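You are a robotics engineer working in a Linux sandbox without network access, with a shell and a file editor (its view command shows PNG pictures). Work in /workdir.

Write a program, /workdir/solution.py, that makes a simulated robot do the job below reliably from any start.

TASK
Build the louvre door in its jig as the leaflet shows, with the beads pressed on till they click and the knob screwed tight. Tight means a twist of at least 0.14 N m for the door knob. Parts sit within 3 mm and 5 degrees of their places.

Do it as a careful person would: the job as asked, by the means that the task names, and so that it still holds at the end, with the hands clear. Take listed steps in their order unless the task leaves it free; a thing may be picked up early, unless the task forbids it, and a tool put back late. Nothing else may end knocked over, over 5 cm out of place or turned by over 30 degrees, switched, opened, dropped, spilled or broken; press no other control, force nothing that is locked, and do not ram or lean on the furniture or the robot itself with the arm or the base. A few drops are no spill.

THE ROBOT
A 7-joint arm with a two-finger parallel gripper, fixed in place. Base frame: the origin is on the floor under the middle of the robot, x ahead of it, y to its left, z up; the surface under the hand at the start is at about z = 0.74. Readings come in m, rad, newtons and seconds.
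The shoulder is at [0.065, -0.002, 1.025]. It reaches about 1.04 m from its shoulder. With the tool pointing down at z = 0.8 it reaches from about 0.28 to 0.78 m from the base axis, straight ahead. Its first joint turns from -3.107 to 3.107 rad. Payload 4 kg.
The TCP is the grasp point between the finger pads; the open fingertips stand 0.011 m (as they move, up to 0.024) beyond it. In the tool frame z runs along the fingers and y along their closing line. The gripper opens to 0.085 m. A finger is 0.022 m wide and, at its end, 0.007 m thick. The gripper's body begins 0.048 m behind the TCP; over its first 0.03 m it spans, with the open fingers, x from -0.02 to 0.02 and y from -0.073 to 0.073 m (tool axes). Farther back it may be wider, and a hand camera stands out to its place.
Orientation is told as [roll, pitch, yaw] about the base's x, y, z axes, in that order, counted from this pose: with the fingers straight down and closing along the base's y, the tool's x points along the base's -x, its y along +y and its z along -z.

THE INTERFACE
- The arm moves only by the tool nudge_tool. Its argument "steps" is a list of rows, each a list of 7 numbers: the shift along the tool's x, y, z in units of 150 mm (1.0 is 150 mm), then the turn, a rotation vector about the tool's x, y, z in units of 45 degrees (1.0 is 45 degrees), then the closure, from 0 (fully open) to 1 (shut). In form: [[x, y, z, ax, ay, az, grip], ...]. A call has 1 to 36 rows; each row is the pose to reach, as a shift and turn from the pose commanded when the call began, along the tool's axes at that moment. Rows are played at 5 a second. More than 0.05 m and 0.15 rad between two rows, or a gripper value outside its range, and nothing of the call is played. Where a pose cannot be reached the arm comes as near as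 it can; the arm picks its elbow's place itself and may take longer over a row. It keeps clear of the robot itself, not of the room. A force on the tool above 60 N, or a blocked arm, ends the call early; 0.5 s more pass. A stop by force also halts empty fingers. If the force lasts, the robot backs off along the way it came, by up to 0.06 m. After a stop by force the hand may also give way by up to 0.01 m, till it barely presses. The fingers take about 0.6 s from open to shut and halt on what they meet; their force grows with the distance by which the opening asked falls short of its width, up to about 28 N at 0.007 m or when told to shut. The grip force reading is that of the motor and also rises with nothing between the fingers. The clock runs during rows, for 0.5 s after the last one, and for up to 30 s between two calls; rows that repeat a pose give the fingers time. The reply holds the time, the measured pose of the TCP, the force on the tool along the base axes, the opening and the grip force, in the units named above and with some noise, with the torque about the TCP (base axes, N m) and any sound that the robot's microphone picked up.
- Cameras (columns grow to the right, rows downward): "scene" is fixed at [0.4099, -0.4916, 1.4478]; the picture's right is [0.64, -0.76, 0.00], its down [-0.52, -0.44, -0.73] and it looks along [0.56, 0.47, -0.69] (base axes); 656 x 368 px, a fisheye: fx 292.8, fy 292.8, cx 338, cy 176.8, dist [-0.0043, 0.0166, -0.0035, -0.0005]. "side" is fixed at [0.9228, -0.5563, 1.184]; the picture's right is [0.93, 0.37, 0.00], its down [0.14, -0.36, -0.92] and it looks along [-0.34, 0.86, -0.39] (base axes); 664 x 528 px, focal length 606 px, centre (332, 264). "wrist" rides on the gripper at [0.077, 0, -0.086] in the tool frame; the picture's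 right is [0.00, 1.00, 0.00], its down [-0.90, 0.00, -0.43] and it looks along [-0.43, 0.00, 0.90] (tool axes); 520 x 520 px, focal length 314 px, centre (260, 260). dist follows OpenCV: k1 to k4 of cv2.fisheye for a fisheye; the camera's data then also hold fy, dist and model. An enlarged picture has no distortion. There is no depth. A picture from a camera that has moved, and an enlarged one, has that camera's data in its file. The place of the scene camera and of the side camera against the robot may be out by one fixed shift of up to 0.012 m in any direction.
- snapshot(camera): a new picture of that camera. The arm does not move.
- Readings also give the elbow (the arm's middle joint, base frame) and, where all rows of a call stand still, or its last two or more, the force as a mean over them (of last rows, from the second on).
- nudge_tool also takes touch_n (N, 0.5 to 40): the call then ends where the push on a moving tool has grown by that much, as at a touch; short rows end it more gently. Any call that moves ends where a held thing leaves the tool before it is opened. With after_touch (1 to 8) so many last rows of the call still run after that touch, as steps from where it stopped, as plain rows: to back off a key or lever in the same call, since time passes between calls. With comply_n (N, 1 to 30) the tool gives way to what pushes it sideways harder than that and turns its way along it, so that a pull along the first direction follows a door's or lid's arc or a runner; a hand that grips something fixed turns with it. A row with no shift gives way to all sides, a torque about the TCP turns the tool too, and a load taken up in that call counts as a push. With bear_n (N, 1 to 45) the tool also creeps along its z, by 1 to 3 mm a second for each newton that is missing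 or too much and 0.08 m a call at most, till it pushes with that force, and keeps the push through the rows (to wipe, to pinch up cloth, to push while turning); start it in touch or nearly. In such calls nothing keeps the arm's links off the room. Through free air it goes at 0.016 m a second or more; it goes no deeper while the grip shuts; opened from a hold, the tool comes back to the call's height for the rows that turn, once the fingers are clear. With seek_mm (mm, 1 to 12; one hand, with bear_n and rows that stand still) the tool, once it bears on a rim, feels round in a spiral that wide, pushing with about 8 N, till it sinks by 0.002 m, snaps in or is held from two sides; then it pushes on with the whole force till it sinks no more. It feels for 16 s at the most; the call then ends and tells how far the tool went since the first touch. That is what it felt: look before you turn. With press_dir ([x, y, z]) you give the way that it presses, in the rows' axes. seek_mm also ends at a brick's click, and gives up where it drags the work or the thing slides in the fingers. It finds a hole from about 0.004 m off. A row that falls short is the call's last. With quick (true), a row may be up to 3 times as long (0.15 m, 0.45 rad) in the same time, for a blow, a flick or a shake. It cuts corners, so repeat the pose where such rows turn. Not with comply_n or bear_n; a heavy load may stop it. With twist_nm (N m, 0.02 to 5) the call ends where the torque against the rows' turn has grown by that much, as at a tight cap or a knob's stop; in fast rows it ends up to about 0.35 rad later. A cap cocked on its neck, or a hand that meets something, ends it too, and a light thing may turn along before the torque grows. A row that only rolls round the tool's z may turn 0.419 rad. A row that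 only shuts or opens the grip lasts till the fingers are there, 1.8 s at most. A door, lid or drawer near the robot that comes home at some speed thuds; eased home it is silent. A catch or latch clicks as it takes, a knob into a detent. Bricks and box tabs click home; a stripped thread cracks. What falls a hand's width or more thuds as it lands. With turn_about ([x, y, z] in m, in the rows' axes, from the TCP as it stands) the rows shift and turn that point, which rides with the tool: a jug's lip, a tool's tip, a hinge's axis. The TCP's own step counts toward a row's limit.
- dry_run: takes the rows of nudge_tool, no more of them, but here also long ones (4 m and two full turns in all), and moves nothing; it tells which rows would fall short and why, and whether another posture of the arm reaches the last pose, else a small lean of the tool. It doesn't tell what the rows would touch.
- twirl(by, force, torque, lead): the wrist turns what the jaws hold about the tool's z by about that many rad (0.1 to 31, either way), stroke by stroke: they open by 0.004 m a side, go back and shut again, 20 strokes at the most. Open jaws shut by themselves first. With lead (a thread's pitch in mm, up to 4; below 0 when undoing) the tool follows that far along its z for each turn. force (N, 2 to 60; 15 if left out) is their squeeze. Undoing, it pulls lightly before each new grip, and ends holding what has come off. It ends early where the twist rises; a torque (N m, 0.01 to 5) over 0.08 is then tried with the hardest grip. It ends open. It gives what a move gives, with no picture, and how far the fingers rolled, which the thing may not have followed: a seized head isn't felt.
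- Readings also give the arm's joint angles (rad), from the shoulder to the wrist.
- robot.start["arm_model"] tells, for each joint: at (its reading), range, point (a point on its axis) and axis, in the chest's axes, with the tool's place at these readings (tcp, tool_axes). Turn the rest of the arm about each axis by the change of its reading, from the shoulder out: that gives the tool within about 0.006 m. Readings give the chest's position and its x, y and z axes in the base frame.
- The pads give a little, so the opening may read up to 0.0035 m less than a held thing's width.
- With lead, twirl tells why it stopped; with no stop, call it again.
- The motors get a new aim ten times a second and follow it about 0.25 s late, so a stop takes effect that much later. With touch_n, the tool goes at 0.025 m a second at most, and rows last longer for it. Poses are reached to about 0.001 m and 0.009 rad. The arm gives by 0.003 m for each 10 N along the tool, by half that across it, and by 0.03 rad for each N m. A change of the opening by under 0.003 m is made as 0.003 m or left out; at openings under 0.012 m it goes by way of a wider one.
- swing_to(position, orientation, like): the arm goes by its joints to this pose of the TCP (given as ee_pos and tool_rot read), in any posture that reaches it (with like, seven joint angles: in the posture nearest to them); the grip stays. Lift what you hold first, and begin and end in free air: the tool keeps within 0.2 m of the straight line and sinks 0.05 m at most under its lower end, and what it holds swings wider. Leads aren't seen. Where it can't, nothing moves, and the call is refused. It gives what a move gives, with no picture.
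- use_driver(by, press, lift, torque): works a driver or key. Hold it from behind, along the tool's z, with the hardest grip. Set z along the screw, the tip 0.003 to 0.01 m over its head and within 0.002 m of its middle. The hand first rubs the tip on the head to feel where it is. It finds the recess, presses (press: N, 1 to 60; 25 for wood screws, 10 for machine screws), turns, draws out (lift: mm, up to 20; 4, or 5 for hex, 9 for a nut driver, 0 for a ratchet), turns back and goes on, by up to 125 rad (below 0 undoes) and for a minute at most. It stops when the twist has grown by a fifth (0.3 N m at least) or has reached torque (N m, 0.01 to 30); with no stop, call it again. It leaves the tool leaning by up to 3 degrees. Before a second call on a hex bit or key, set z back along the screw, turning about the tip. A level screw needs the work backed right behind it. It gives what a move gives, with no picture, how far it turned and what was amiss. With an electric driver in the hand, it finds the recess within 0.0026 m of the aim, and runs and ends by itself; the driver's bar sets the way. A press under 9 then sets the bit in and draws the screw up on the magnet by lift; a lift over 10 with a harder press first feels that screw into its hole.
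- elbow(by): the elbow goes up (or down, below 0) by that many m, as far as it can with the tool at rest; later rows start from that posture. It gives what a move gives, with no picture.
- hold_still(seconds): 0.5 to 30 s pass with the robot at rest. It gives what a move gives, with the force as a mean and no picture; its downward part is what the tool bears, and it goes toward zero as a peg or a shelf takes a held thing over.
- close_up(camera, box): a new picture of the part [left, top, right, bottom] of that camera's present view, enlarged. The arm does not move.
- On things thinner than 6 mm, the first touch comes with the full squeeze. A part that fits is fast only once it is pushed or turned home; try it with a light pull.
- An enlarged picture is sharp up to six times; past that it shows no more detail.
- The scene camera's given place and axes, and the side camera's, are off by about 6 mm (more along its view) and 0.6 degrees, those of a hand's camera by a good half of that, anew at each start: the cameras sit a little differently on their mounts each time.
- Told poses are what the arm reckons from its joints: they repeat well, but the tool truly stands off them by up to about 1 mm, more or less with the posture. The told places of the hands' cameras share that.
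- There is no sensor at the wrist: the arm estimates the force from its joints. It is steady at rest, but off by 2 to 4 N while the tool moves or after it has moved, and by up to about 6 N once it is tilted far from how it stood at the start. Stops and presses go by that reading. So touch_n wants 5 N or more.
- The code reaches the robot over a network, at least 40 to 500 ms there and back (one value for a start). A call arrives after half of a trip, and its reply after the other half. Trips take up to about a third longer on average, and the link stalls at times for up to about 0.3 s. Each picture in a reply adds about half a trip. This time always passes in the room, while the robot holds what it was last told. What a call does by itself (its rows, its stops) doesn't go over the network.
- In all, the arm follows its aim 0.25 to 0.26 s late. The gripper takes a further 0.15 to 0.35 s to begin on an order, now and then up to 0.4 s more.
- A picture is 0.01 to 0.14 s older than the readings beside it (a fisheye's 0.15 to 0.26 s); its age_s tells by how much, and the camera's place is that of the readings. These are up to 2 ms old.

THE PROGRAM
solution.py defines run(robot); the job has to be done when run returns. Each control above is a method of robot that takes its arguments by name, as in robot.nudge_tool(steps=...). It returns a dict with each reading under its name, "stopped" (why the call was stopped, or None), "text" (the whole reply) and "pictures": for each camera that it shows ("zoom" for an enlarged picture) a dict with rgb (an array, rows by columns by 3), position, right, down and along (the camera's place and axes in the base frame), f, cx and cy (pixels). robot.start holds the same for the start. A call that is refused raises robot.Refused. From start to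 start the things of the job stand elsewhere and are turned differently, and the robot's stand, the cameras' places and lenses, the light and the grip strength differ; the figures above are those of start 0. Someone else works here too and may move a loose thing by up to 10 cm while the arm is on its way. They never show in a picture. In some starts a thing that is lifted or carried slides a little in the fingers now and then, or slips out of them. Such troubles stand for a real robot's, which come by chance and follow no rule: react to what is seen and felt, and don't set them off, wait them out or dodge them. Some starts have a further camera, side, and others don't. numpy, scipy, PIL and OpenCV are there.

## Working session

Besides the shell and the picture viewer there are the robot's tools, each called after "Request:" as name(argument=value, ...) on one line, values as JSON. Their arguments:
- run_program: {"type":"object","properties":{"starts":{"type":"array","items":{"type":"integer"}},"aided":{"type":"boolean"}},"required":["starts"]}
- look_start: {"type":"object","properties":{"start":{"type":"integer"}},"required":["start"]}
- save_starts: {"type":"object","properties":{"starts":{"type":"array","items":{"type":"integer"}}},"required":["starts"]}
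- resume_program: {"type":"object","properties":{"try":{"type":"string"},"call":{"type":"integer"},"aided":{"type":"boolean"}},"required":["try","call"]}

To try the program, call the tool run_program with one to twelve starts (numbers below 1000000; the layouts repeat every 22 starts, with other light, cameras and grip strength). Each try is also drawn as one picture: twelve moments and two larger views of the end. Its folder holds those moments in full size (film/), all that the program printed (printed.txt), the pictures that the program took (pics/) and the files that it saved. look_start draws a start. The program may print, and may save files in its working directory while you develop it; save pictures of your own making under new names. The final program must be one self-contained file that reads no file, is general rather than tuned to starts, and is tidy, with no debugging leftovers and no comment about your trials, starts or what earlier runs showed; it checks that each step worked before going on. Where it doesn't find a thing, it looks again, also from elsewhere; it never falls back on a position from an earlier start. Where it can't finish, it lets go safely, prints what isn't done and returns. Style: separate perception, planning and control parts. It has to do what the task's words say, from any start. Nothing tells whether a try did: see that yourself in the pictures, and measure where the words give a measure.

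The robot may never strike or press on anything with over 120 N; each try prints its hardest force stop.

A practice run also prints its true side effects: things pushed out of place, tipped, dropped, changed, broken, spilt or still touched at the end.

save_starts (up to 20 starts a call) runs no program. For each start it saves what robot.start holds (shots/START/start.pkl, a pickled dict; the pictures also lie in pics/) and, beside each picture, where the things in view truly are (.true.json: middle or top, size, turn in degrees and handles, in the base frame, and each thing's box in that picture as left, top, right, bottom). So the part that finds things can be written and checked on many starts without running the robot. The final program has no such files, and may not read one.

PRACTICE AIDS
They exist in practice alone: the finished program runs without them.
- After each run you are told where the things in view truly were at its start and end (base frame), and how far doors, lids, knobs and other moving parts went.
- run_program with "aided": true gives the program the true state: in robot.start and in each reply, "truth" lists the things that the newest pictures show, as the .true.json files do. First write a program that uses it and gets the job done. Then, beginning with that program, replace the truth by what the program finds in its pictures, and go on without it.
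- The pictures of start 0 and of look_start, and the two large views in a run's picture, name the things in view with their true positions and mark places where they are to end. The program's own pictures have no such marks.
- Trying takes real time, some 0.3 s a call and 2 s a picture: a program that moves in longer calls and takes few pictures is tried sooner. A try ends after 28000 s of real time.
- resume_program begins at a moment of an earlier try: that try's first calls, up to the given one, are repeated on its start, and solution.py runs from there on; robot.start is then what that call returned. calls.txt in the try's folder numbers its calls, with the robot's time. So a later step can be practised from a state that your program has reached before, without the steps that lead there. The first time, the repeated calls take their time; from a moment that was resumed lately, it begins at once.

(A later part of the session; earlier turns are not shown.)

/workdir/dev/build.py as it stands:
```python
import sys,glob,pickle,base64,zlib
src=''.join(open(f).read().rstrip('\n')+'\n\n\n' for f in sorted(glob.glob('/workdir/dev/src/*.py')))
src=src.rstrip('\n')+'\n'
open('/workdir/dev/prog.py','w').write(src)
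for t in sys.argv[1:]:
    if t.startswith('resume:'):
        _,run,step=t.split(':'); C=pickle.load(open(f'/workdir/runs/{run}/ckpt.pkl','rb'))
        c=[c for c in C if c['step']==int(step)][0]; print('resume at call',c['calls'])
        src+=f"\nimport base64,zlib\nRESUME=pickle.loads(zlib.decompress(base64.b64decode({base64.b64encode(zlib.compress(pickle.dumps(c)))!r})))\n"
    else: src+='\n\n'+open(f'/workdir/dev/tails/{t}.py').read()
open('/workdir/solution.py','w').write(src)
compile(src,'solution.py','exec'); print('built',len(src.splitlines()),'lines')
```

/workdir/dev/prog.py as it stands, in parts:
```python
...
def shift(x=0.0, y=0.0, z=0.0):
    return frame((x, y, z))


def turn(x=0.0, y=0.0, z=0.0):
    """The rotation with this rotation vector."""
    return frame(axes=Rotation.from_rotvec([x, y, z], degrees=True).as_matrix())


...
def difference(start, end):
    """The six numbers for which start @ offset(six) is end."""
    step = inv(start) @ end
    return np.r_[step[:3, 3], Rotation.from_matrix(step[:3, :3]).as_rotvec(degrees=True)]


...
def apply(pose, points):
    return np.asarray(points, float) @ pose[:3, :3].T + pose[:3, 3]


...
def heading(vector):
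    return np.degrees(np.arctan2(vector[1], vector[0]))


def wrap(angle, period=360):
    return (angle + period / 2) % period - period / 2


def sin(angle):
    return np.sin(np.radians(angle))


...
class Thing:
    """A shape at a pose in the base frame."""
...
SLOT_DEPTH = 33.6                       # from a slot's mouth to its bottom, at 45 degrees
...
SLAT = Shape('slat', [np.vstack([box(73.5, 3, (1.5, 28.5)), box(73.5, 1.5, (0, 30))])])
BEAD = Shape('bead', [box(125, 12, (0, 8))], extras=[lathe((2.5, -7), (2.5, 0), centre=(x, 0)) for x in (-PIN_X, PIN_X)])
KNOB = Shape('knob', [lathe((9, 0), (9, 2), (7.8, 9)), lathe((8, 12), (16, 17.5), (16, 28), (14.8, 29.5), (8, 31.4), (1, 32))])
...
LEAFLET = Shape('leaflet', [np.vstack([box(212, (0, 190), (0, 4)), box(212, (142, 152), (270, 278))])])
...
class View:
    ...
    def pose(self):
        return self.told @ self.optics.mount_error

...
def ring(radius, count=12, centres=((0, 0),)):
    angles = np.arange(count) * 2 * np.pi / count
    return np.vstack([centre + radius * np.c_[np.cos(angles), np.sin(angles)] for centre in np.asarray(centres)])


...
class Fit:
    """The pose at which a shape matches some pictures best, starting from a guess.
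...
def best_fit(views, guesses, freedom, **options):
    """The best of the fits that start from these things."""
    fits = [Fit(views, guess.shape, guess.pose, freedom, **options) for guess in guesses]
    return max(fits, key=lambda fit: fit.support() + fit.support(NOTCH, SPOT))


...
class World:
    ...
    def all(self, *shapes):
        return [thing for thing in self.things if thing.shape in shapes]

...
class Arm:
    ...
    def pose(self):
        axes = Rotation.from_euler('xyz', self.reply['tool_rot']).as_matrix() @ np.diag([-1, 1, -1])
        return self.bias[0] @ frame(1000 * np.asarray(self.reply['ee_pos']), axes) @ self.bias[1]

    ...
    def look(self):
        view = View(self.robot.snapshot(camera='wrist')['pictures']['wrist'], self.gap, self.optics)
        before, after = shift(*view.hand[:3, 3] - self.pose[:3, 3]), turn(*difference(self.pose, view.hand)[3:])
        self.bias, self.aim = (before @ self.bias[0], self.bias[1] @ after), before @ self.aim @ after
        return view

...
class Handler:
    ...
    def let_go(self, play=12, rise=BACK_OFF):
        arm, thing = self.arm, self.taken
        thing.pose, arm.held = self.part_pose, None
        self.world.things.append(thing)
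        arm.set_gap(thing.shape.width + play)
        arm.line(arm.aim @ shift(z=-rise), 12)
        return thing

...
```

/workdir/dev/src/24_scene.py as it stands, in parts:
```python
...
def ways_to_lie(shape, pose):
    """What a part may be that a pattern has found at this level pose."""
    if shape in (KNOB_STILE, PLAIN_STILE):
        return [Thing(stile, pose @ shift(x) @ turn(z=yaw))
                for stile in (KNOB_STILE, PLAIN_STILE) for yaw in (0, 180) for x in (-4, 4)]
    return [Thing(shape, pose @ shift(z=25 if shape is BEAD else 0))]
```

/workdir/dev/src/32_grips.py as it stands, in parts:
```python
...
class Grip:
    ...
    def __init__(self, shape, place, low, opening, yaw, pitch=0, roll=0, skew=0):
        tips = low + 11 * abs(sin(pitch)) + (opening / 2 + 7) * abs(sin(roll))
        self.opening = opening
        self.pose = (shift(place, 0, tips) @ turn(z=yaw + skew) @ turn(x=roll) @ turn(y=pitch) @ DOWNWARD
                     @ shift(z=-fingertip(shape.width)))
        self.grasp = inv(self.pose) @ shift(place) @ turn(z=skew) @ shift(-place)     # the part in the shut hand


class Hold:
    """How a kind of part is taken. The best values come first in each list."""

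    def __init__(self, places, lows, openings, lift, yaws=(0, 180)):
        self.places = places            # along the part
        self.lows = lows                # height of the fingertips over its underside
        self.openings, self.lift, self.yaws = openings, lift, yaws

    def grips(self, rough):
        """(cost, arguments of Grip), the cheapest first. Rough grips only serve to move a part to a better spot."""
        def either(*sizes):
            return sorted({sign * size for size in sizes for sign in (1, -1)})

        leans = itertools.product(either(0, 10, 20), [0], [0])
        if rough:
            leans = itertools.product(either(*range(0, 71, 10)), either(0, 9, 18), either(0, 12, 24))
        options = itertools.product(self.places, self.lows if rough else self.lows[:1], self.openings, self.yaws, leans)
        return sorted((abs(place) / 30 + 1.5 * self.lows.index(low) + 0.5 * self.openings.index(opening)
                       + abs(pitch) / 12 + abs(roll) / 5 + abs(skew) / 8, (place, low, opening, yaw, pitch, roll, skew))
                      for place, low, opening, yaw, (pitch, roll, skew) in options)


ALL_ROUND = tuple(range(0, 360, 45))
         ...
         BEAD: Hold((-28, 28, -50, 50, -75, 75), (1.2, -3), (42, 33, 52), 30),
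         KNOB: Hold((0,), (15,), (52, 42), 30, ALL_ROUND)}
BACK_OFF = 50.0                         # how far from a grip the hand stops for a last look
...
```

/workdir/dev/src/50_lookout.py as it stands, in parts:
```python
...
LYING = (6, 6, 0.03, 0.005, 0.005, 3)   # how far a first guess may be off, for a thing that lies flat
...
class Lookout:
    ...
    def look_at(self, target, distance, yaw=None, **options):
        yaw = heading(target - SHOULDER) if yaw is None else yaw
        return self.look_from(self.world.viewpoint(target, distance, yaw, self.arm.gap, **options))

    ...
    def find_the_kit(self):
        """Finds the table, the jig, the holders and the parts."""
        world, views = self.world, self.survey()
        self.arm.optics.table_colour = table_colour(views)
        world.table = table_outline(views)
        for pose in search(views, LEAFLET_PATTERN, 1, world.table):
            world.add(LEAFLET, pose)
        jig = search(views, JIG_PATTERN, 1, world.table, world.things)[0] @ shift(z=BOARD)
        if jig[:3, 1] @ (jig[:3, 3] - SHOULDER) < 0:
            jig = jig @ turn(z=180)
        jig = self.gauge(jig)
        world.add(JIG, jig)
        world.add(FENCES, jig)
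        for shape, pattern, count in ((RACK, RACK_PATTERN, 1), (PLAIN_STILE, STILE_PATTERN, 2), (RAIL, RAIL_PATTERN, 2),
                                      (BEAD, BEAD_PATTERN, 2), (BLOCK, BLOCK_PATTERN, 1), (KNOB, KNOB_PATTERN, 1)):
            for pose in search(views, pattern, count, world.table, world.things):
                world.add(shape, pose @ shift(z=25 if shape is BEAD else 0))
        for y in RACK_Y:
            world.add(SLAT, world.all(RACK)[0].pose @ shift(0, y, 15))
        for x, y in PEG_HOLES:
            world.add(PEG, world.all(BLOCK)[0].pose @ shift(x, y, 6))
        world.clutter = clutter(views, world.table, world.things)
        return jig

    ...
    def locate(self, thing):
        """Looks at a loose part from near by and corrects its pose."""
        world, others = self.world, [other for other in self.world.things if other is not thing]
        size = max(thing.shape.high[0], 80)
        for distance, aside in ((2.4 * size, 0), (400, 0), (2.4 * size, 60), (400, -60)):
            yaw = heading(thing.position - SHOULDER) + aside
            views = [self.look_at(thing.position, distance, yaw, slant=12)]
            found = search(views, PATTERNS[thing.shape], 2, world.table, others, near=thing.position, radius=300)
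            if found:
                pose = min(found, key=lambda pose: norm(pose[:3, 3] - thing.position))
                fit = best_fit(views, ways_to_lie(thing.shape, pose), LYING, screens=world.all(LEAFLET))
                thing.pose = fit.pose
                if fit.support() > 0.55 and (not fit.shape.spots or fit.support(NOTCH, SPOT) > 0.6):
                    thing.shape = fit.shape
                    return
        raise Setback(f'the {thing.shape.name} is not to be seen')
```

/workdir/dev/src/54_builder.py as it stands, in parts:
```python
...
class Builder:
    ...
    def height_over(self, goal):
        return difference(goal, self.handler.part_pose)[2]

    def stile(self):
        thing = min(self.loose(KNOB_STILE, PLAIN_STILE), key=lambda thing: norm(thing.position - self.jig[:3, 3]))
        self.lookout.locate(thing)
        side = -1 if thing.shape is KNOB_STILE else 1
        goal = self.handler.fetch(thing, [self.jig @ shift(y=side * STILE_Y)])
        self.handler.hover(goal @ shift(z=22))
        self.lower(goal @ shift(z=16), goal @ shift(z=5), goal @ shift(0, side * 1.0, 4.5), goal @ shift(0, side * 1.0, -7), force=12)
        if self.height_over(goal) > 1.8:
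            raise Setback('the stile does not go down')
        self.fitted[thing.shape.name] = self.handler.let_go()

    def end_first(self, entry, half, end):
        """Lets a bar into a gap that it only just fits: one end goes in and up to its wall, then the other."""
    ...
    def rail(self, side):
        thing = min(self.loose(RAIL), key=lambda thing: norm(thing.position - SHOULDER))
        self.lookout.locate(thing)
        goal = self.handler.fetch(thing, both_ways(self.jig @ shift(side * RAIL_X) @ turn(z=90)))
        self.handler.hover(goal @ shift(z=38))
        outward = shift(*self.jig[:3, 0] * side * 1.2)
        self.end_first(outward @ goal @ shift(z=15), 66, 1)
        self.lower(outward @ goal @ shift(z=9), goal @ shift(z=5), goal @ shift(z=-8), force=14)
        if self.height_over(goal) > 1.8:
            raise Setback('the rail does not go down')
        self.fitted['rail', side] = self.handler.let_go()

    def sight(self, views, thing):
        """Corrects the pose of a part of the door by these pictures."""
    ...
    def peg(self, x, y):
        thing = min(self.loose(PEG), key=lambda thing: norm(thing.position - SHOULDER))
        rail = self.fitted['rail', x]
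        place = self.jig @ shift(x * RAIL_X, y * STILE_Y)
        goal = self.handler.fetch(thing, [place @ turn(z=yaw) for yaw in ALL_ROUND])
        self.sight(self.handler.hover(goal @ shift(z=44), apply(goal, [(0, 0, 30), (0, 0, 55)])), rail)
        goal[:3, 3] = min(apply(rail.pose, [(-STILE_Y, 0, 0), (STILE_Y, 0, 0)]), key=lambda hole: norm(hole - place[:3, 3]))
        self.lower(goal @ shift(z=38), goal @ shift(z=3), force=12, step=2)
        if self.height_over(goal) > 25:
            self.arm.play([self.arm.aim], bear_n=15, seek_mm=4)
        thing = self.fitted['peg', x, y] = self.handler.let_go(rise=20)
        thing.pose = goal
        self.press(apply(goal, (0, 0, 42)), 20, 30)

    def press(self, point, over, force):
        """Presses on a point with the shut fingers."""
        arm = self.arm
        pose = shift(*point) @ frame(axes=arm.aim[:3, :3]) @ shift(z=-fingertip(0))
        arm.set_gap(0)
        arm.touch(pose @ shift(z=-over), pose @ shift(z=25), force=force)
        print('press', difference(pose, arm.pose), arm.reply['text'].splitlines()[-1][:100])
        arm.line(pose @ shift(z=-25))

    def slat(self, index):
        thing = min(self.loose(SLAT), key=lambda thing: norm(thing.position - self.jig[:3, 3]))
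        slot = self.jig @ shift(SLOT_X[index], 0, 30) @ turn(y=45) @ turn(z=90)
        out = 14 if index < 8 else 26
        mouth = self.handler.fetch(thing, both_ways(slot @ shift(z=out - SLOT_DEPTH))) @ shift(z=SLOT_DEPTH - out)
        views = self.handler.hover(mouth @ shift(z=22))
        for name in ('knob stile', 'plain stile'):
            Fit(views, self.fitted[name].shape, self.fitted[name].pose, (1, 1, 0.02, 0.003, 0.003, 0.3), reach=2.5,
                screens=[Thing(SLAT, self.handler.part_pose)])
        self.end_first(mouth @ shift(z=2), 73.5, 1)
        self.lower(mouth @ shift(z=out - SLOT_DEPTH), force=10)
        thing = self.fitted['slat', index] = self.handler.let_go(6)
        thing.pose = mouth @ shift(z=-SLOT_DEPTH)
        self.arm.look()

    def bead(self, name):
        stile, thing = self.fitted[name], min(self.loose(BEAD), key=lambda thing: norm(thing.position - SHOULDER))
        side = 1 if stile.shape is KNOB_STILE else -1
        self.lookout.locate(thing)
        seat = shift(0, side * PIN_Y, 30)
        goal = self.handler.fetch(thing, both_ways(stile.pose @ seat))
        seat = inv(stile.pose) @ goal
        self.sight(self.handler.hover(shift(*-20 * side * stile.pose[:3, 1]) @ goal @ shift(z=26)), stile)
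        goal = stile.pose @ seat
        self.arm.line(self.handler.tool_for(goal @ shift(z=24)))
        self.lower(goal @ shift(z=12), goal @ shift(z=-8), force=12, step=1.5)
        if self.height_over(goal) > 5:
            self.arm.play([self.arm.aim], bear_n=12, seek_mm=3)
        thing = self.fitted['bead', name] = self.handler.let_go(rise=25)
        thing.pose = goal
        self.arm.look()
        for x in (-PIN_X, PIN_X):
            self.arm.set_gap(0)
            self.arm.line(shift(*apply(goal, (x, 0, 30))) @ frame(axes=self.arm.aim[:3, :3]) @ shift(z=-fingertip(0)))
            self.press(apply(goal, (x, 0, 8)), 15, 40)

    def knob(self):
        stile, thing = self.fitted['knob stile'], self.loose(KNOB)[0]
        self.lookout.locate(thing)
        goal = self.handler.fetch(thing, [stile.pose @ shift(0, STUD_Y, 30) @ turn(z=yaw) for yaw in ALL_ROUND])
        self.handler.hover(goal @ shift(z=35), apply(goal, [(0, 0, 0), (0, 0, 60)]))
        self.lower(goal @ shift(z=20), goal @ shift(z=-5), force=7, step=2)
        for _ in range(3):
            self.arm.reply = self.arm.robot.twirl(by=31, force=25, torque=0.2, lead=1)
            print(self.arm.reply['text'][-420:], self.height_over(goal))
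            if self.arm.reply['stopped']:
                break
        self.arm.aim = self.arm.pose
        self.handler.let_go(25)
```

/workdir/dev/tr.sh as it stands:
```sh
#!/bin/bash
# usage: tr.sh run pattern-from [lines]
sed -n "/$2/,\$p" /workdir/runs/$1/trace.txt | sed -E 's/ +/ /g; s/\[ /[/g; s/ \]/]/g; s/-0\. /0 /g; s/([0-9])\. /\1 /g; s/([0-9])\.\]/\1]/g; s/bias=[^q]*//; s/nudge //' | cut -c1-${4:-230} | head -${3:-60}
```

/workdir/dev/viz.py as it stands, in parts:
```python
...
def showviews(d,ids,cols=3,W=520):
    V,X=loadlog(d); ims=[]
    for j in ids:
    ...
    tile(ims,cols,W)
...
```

View /workdir/tmp/a.png

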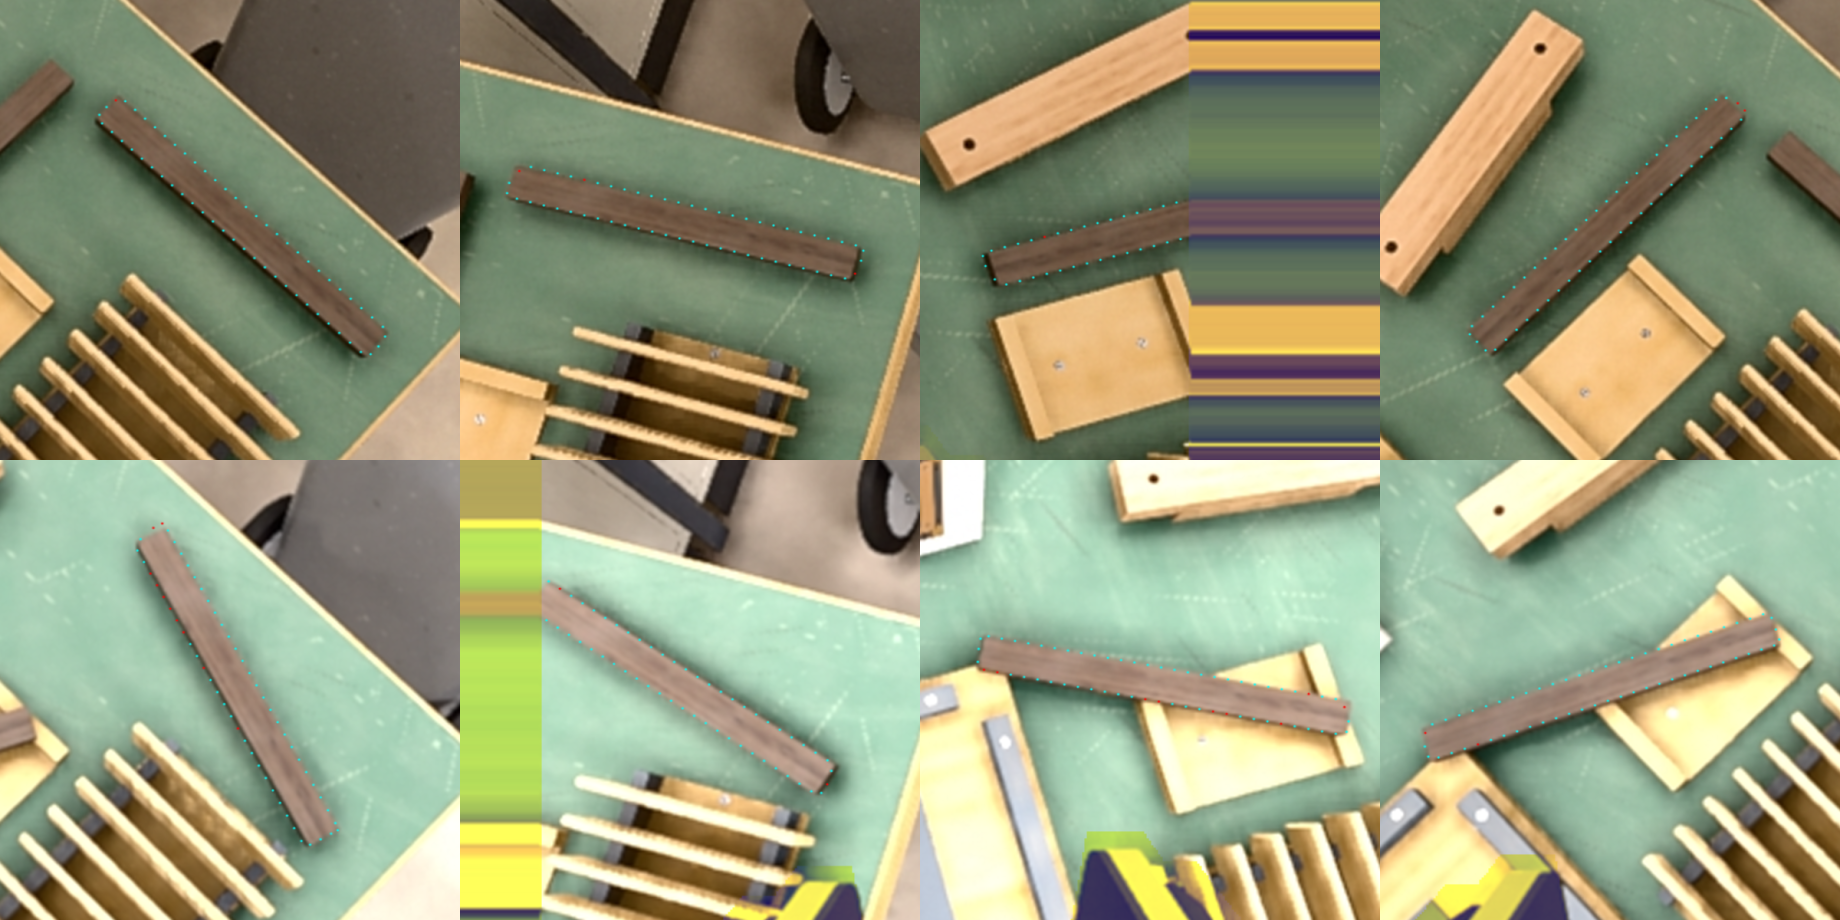

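```bash
cd /workdir && dev/tr.sh 017_start1 '== 13' 32 200; python3 -c "
import sys; sys.path.insert(0,'dev')
from viz import *
showviews('017_start1',[45,46,62,63,64,91],3,600)
"
```

```text
== 13 slat [5]
 #239 n=4 F=[1.4 3.2 -2.5] gap=12.0 | err=[-0.5 0.9 0.1 0.1 0 0.2]
 #240 n=14 F=[0.8 0.5 -1] gap=12.0 | err=[-0.4 0.5 0.3 0 0 0]
 view 59 q=[-1.2 1.1 -0.4 0.8 0.4 1.3 0.9]
 fit66 slat v[59] d=[-1.62 0.58 0.3 0 0 -0.94] sup=0.96/0.00 n=88
 #242 n=11 {'touch_n': 9} F=[0.8 -0.2 -0.2] gap=12.0 | err=[-0.3 0.2 -0.1 0 0.1 0]
 #243 n=4 F=[0.8 -0.2 -0.1] gap=6.0 | err=[-0.2 0.1 -0.2 0 0.1 0]
 #244 n=6 F=[1.6 0.5 -2.1] gap=6.0 | err=[0.4 0.2 -0.2 0 0.1 0] part=[423.5 -94.8 43.2]
 #245 n=13 F=[1.7 1.8 -2.5] gap=6.0 | err=[0.3 0.1 0.3 0.1 -0.1 -0.1] part=[51.6 0.2 45.3]
 view 60 q=[-1.1 1.2 -0.7 1.1 0 1.5 0.6]
 fit67 slat v[60] d=[0.32 -0.02 1.05 0 -1.62 0] sup=0.89/0.00 n=70
 fit68 knob stile v[60] d=[-0.15 0.8 0 0 0 -0.12] sup=0.50/0.64 n=91
 fit69 plain stile v[60] d=[-0.19 -0.03 -0.02 0 0 0.04] sup=0.83/0.86 n=228
 #247 n=21 {'touch_n': 14} F=[0.3 2 -2.1] gap=6.0 | err=[-0.5 0.1 -0.3 0.1 0.1 0] part=[35.6 0.9 29.3]
 #248 n=8 {'touch_n': 10} F=[0.6 -0.6 -2.6] gap=6.0 | err=[0.4 0.4 -0.2 0 0.1 0] part=[22.8 0.5 16]
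 #249 n=4 F=[0.9 0.5 -1.9] gap=12.0 | err=[0.4 0.4 -0.2 0.1 0.1 0]
 #250 n=6 F=[3.2 1.6 -2.2] gap=12.0 | err=[0.2 -0.3 -0.1 0 0.1 -0]
 view 61 q=[-1.1 1.2 -0.7 1.1 0 1.5 0.6]
== 14 slat [6]
 #252 n=4 F=[3.2 1.6 -2.2] gap=12.0 | err=[0.1 -0.2 0.1 0.1 0.1 0]
 #253 n=14 F=[0.3 0.4 -3.1] gap=12.0 | err=[-0.4 0.5 -0.6 -0.1 0.1 0.3]
 view 62 q=[-1.2 1.1 -0.4 0.6 0.4 1.4 0.9]
 fit70 slat v[62] d=[-2.26 0.53 0.37 0 0 -0.92] sup=0.97/0.00 n=86
 #255 n=12 {'touch_n': 9} F=[-0.5 1.1 -2.4] gap=12.0 | err=[-0.2 -0.7 -0.7 -0.1 0.1 0.2]
 #256 n=4 F=[-0.5 1.1 -2.3] gap=6.0 | err=[-0.2 -0.6 -1 -0.1 0.1 0.2]
 #257 n=6 F=[1.4 0.6 -3.1] gap=6.0 | err=[-0.2 -0.2 -0.9 -0.1 0.1 0.2] part=[449.2 -95.6 44]
 #258 n=13 F=[2 1.9 -2] gap=6.0 | err=[0.3 -0.7 0.4 0.2 -0.1 0.1] part=[76.9 0.2 45.9]
 view 63 q=[-1.1 1.2 -0.6 1 0 1.6 0.7]
 fit71 slat v[63] d=[1.01 0.05 0.42 -0.01 -1.27 0] sup=0.90/0.00 n=70
 fit72 knob stile v[63] d=[0.7 0.91 0 0 0 0.01] sup=0.50/0.69 n=97
 fit73 plain stile v[63] d=[0.07 -0.29 -0.02 0 0 0.04] sup=0.77/0.76 n=220
 #260 n=21 {'touch_n': 14} F=[2.2 3.7 -1.4] gap=6.0 | err=[-0.4 -0.3 -0.9 -0.1 0.1 0.1] part=[61.9 1 30]
```

View /workdir/tmp/a.png

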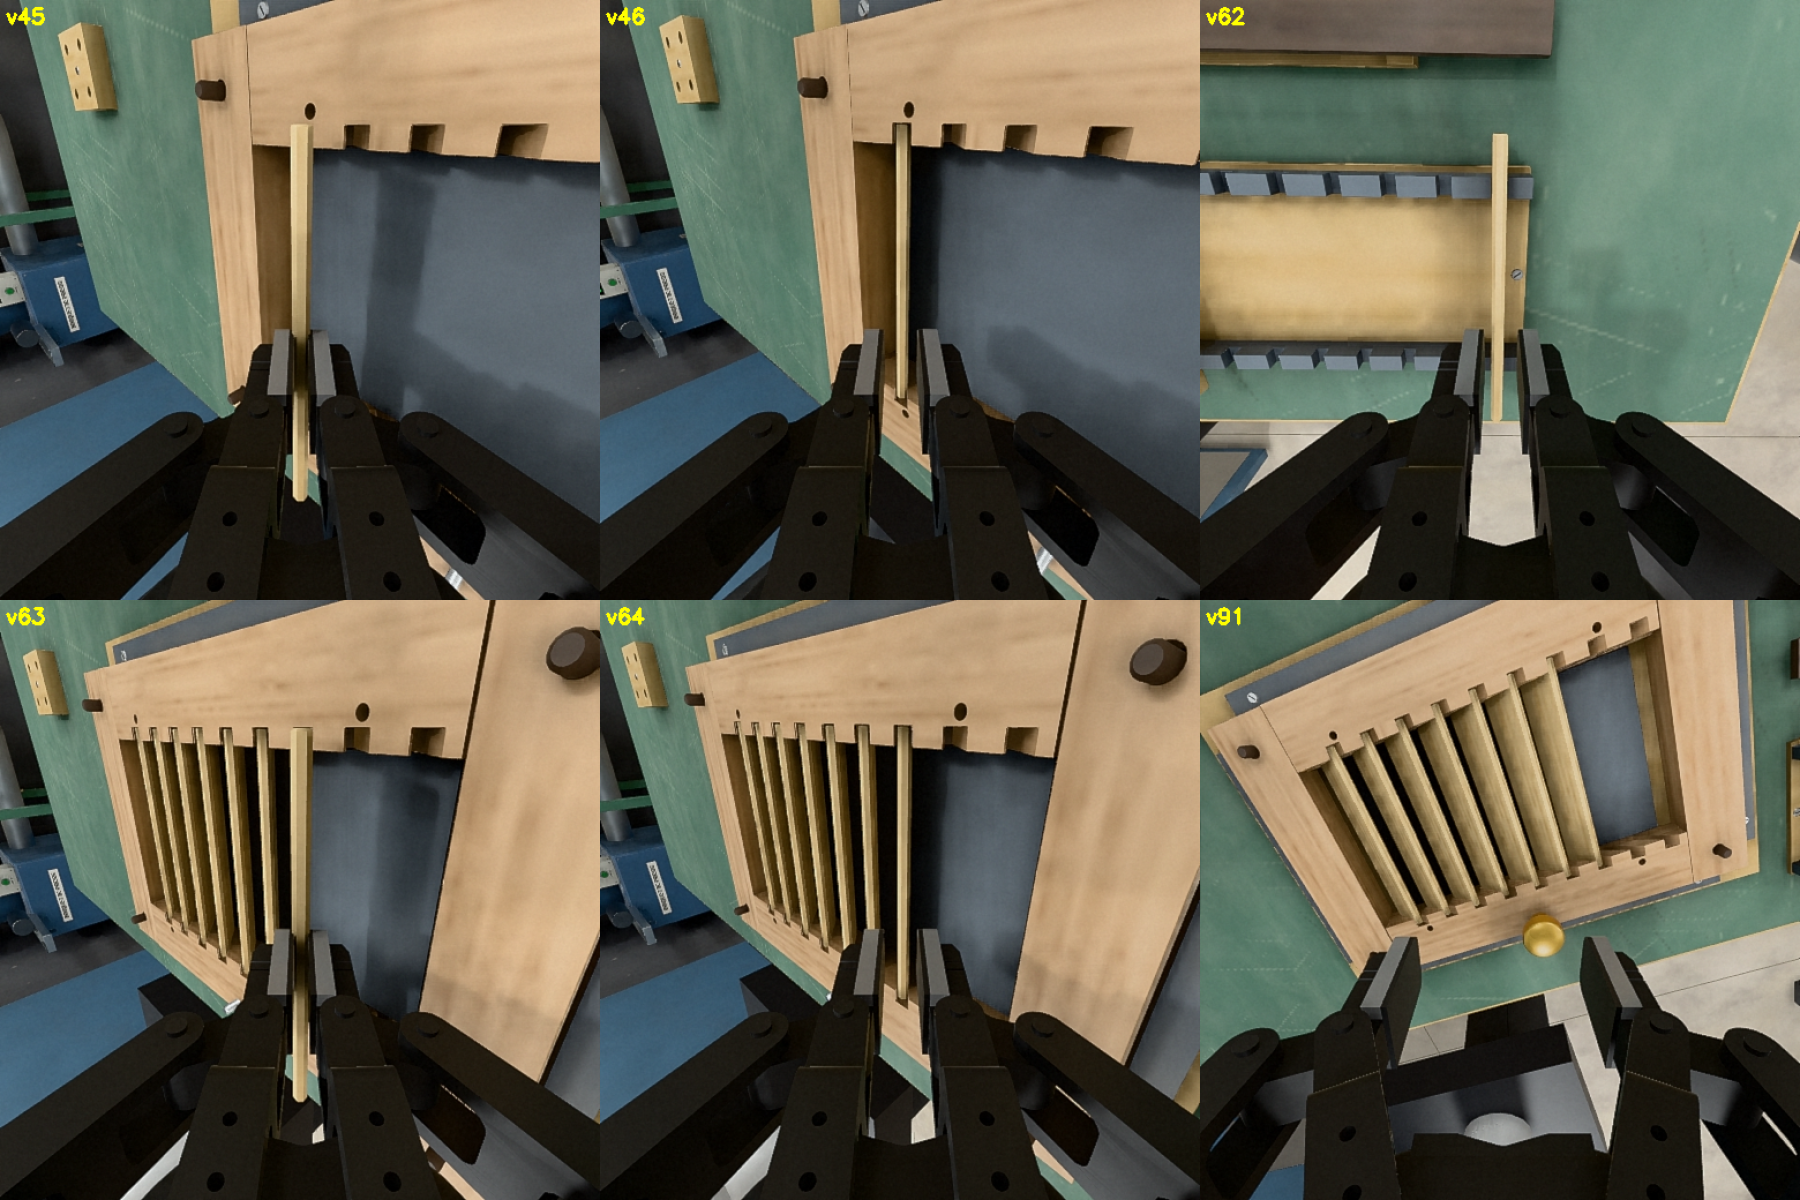

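```bash
cd /workdir && python3 - <<'E'
def sub(p,a,b,n=1):
    p='dev/src/'+p; s=open(p).read(); assert s.count(a)>=1,(p,a); open(p,'w').write(s.replace(a,b))
sub('24_scene.py',"""    return [Thing(shape, pose @ shift(z=25 if shape is BEAD else 0))]""",
"""    if shape is BEAD:
        return [Thing(shape, pose @ shift(0, 4 * sin(roll), z) @ turn(x=roll))
                for z, roll in ((12, 0), (7, 0), (22, 0), (7, 35), (7, -35))]
    if shape is KNOB:
        return [Thing(shape, pose @ shift(x, y)) for x, y in ((0, 0), *ring(4, 4))]
    return [Thing(shape, pose)]""")
sub('50_lookout.py',"pose @ shift(z=25 if shape is BEAD else 0))","pose @ shift(z=12 if shape is BEAD else 0))")
sub('50_lookout.py',"""                fit = best_fit(views, ways_to_lie(thing.shape, pose), LYING, screens=world.all(LEAFLET))
""","""                freedom = LYING
                if thing.shape is BEAD:
                    across = yaw + wrap(heading(pose[:3, 0]) + 90 - yaw, 180)
                    views = [self.look_at(pose[:3, 3], 250, across, slant=slant) for slant in (22, -8)]
                    freedom = (4, 4, 0.5, 1.5, 0.3, 2)
                fit = best_fit(views, ways_to_lie(thing.shape, pose), freedom, screens=world.all(LEAFLET))
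""")
sub('32_grips.py',"""    def __init__(self, places, lows, openings, lift, yaws=(0, 180)):""","""    def __init__(self, places, lows, openings, lift, yaws=(0, 180), pitches=(0, 10, 20)):""")
sub('32_grips.py',"self.openings, self.lift, self.yaws = openings, lift, yaws","self.openings, self.lift, self.yaws, self.pitches = openings, lift, yaws, pitches")
sub('32_grips.py',"itertools.product(either(0, 10, 20), [0], [0])","itertools.product(either(*self.pitches), [0], [0])")
sub('32_grips.py',"KNOB: Hold((0,), (15,), (52, 42), 30, ALL_ROUND)}","KNOB: Hold((0,), (15,), (52, 42), 30, ALL_ROUND, [0])}")
sub('54_builder.py',"""        for name in ('knob stile', 'plain stile'):
            Fit(views, self.fitted[name].shape, self.fitted[name].pose, (1, 1, 0.02, 0.003, 0.003, 0.3), reach=2.5,
                screens=[Thing(SLAT, self.handler.part_pose)])
""","")
sub('54_builder.py',"""        thing.pose = mouth @ shift(z=-SLOT_DEPTH)
        self.arm.look()
""","""        thing.pose = mouth @ shift(z=-SLOT_DEPTH)
        self.confirm(thing)

    def confirm(self, thing):
        Fit([self.arm.look()], thing.shape, thing.pose, (1, 1, 2, 0.3, 0.5, 0.3), reach=2.5)
""")
sub('54_builder.py',"""        self.fitted[thing.shape.name] = self.handler.let_go()
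""","""        self.fitted[thing.shape.name] = self.handler.let_go()
        self.confirm(thing)
""")
sub('54_builder.py',"""        self.fitted['rail', side] = self.handler.let_go()
""","""        self.fitted['rail', side] = self.handler.let_go()
        self.confirm(thing)
""")
sub('54_builder.py',"""        print('press', difference(pose, arm.pose), arm.reply['text'].splitlines()[-1][:100])
""","")
sub('54_builder.py',"""        thing.pose = goal
        self.arm.look()
""","""        thing.pose = goal
        self.confirm(thing)
""")
sub('54_builder.py',"""            self.press(apply(goal, (x, 0, 8)), 15, 40)
""","""            self.press(apply(goal, (x, 0, 8)), 15, 40)
        self.confirm(thing)
""")
sub('54_builder.py',"""            print(self.arm.reply['text'][-420:], self.height_over(goal))
""","""            print(self.arm.reply['text'][-300:], difference(goal, self.handler.part_pose))
""")
E
python3 dev/build.py log trace t1; cat > dev/tr.sh <<'E'
#!/bin/bash
# usage: tr.sh run pattern-from [lines] [width]
sed -n "/$2/,\$p" /workdir/runs/$1/trace.txt | grep -v '^  view' | sed -E 's/ +/ /g; s/\[ /[/g; s/ \]/]/g; s/-0\. /0 /g; s/([0-9])\. /\1 /g; s/([0-9])\.\]/\1]/g; s/nudge //; s/stopped in row/row/; s/\{.touch_n.: ([0-9]+)\}/T\1/' | cut -c1-${4:-230} | head -${3:-60}
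E
```

```text
built 1387 lines
```

Request:
run_program(starts=[1,0,7], aided=true)

```text
start 1: the program ran to its end; ended at 917 s after 346 calls; force stops 0; side effects: ld knob is still touched; picture: runs/018_start1/film.png
truly, at the start (base frame, m): knob stile middle [0.487, 0.099, 0.761], turned -4.0 degrees; plain stile middle [0.508, 0.179, 0.755], turned -2.0 degrees; door rail middle [0.664, -0.518, 0.755], turned -173.0 degrees; door rail middle [0.521, 0.35, 0.755], turned -84.0 degrees; walnut peg middle [0.587, 0.278, 0.767], turned 180.0 degrees; walnut peg middle [0.587, 0.242, 0.767], turned 180.0 degrees; walnut peg middle [0.623, 0.278, 0.767], turned 180.0 degrees; walnut peg middle [0.623, 0.242, 0.767], turned 180.0 degrees; louvre slat middle [0.39, -0.391, 0.77], turned -90.0 degrees; louvre slat middle [0.39, -0.417, 0.77], turned -90.0 degrees; louvre slat middle [0.39, -0.443, 0.77], turned -90.0 degrees; louvre slat middle [0.39, -0.469, 0.77], turned -90.0 degrees; louvre slat middle [0.39, -0.495, 0.77], turned -90.0 degrees; louvre slat middle [0.39, -0.521, 0.77], turned -90.0 degrees; louvre slat middle [0.39, -0.547, 0.77], turned -90.0 degrees; louvre slat middle [0.39, -0.573, 0.77], turned -90.0 degrees
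truly, at the end (base frame, m): knob stile middle [0.397, -0.15, 0.773], turned -90.0 degrees; plain stile middle [0.573, -0.15, 0.767], turned -90.0 degrees; door rail middle [0.486, -0.298, 0.767], turned -90.0 degrees; door rail middle [0.486, -0.003, 0.767], turned -90.0 degrees; walnut peg middle [0.573, -0.003, 0.773], turned 135.0 degrees; walnut peg middle [0.397, -0.003, 0.773], turned 135.0 degrees; walnut peg middle [0.573, -0.297, 0.773], turned 93.0 degrees; walnut peg middle [0.397, -0.297, 0.773], turned 91.0 degrees; louvre slat middle [0.485, -0.043, 0.768], turned -90.0 degrees; louvre slat middle [0.485, -0.069, 0.768], turned -90.0 degrees; louvre slat middle [0.485, -0.095, 0.768], turned -90.0 degrees; louvre slat middle [0.485, -0.121, 0.768], turned -90.0 degrees; louvre slat middle [0.485, -0.147, 0.768], turned -90.0 degrees; louvre slat middle [0.485, -0.173, 0.768], turned -90.0 degrees; louvre slat middle [0.485, -0.199, 0.768], turned -90.0 degrees; louvre slat middle [0.486, -0.236, 0.781], turned -89.0 degrees
the fingers have missed the bead
no way to take the bead
no way to take the bead
no way to take the bead
no way to take the bead
no way to take the bead
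no clear way
r(shift(z=25) @ spot))
    ~~~~~~~~~~~~~~~^^^^^^^^^^^^^^^^^^^^^^^^^^^^^^^^^^^^^^^^^^^^^^^
  File "solution.py", line 952, in travel
    if not self.play(world.route(self.aim, self.twist, goal, body, ignore), rest=2):
                     ~~~~~~~~~~~^^^^^^^^^^^^^^^^^^^^^^^^^^^^^^^^^^^^^^^^^^
  File "solution.py", line 773, in route
    raise Setback('no clear way')
<run_path>.Setback: no clear way

start 0: the program ran to its end; ended at 567 s after 286 calls; force stops 0; side effects: ld slat8 is still touched; picture: runs/018_start0/film.png
truly, at the start (base frame, m): knob stile middle [0.353, 0.497, 0.761], turned 46.0 degrees; plain stile middle [0.311, 0.555, 0.755], turned 42.0 degrees; door rail middle [0.985, 0.164, 0.755], turned 101.0 degrees; door rail middle [0.16, 0.702, 0.755], turned -37.0 degrees; walnut peg middle [0.289, 0.682, 0.767], turned -135.0 degrees; walnut peg middle [0.315, 0.657, 0.767], turned -135.0 degrees; walnut peg middle [0.315, 0.708, 0.767], turned -135.0 degrees; walnut peg middle [0.34, 0.682, 0.767], turned -135.0 degrees; louvre slat middle [0.623, 0.07, 0.77], turned -45.0 degrees; louvre slat middle [0.641, 0.052, 0.77], turned -45.0 degrees; louvre slat middle [0.66, 0.033, 0.77], turned -45.0 degrees; louvre slat middle [0.678, 0.015, 0.77], turned -45.0 degrees; louvre slat middle [0.697, -0.003, 0.77], turned -45.0 degrees; louvre slat middle [0.715, -0.022, 0.77], turned -45.0 degrees; louvre slat middle [0.733, -0.04, 0.77], turned -45.0 degrees; louvre slat middle [0.752, -0.059, 0.77], turned -45.0 degrees
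truly, at the end (base frame, m): knob stile middle [0.457, 0.246, 0.773], turned -45.0 degrees; plain stile middle [0.582, 0.37, 0.767], turned -45.0 degrees; door rail middle [0.624, 0.204, 0.767], turned 135.0 degrees; door rail middle [0.415, 0.412, 0.767], turned -45.0 degrees; walnut peg middle [0.289, 0.682, 0.767], turned -135.0 degrees; walnut peg middle [0.366, 0.36, 0.786], turned 137.0 degrees; walnut peg middle [0.315, 0.708, 0.767], turned -135.0 degrees; walnut peg middle [0.34, 0.682, 0.767], turned -135.0 degrees; louvre slat middle [0.444, 0.384, 0.768], turned -45.0 degrees; louvre slat middle [0.463, 0.365, 0.768], turned -45.0 degrees; louvre slat middle [0.489, 0.348, 0.773], turned 44.0 degrees; louvre slat middle [0.499, 0.328, 0.768], turned -45.0 degrees; louvre slat middle [0.517, 0.309, 0.768], turned -45.0 degrees; louvre slat middle [0.548, 0.28, 0.784], turned -45.0 degrees; louvre slat middle [0.554, 0.273, 0.768], turned -45.0 degrees; louvre slat middle [0.573, 0.255, 0.768], turned -45.0 degrees
the rail is no longer where it was
the peg is no longer where it was
the peg is no longer where it was
the peg is no longer where it was
the peg is no longer where it was
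the peg is no longer where it was
the peg is no longer where it was
the peg is no longer where it was
the peg is no longer where it was
the peg is no longer where it was
the peg is no longer where it was
no clear way
elf.world, self.tool_for(part_pose))
    ~~~~~~~~~~^^^^^^^^^^^^^^^^^^^^^^^^^^^^^^^^^^^^^^
  File "solution.py", line 952, in travel
    if not self.play(world.route(self.aim, self.twist, goal, body, ignore), rest=2):
                     ~~~~~~~~~~~^^^^^^^^^^^^^^^^^^^^^^^^^^^^^^^^^^^^^^^^^^
  File "solution.py", line 773, in route
    raise Setback('no clear way')
<run_path>.Setback: no clear way

start 7: the program ran to its end; ended at 612 s after 274 calls; force stops 0; side effects: ld slat7 is still touched; picture: runs/018_start7/film.png
truly, at the start (base frame, m): knob stile middle [0.37, 0.437, 0.761], turned -139.0 degrees; plain stile middle [0.288, 0.465, 0.755], turned 45.0 degrees; door rail middle [0.944, 0.129, 0.755], turned 56.0 degrees; door rail middle [0.16, 0.57, 0.755], turned -124.0 degrees; walnut peg middle [0.289, 0.612, 0.767], turned -135.0 degrees; walnut peg middle [0.315, 0.586, 0.767], turned -135.0 degrees; walnut peg middle [0.315, 0.637, 0.767], turned -135.0 degrees; walnut peg middle [0.34, 0.612, 0.767], turned -135.0 degrees; louvre slat middle [0.623, -0.001, 0.77], turned -45.0 degrees; louvre slat middle [0.641, -0.019, 0.77], turned -45.0 degrees; louvre slat middle [0.66, -0.037, 0.77], turned -45.0 degrees; louvre slat middle [0.678, -0.056, 0.77], turned -45.0 degrees; louvre slat middle [0.697, -0.074, 0.77], turned -45.0 degrees; louvre slat middle [0.715, -0.092, 0.77], turned -45.0 degrees; louvre slat middle [0.733, -0.111, 0.77], turned -45.0 degrees; louvre slat middle [0.752, -0.129, 0.77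], turned -45.0 degrees
truly, at the end (base frame, m): knob stile middle [0.457, 0.175, 0.773], turned -45.0 degrees; plain stile middle [0.582, 0.3, 0.767], turned -45.0 degrees; door rail middle [0.624, 0.133, 0.767], turned 135.0 degrees; door rail middle [0.416, 0.342, 0.767], turned 135.0 degrees; walnut peg middle [0.478, 0.403, 0.773], turned -180.0 degrees; walnut peg middle [0.353, 0.279, 0.773], turned -179.0 degrees; walnut peg middle [0.686, 0.196, 0.773], turned 136.0 degrees; walnut peg middle [0.561, 0.071, 0.773], turned -180.0 degrees; louvre slat middle [0.444, 0.312, 0.768], turned -45.0 degrees; louvre slat middle [0.473, 0.29, 0.779], turned -44.0 degrees; louvre slat middle [0.481, 0.276, 0.768], turned -45.0 degrees; louvre slat middle [0.51, 0.252, 0.779], turned -44.0 degrees; louvre slat middle [0.518, 0.239, 0.768], turned -45.0 degrees; louvre slat middle [0.547, 0.216, 0.779], turned -44.0 degrees; louvre slat middle [0.554, 0.202, 0.768], turned -45.0 degrees; louvre slat middle [0.752, -0.129, 0.81], turned -45.0 degrees
no clear way
elf.world, self.tool_for(part_pose))
    ~~~~~~~~~~^^^^^^^^^^^^^^^^^^^^^^^^^^^^^^^^^^^^^^
  File "solution.py", line 952, in travel
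    if not self.play(world.route(self.aim, self.twist, goal, body, ignore), rest=2):
                     ~~~~~~~~~~~^^^^^^^^^^^^^^^^^^^^^^^^^^^^^^^^^^^^^^^^^^
  File "solution.py", line 773, in route
    raise Setback('no clear way')
<run_path>.Setback: no clear way
```

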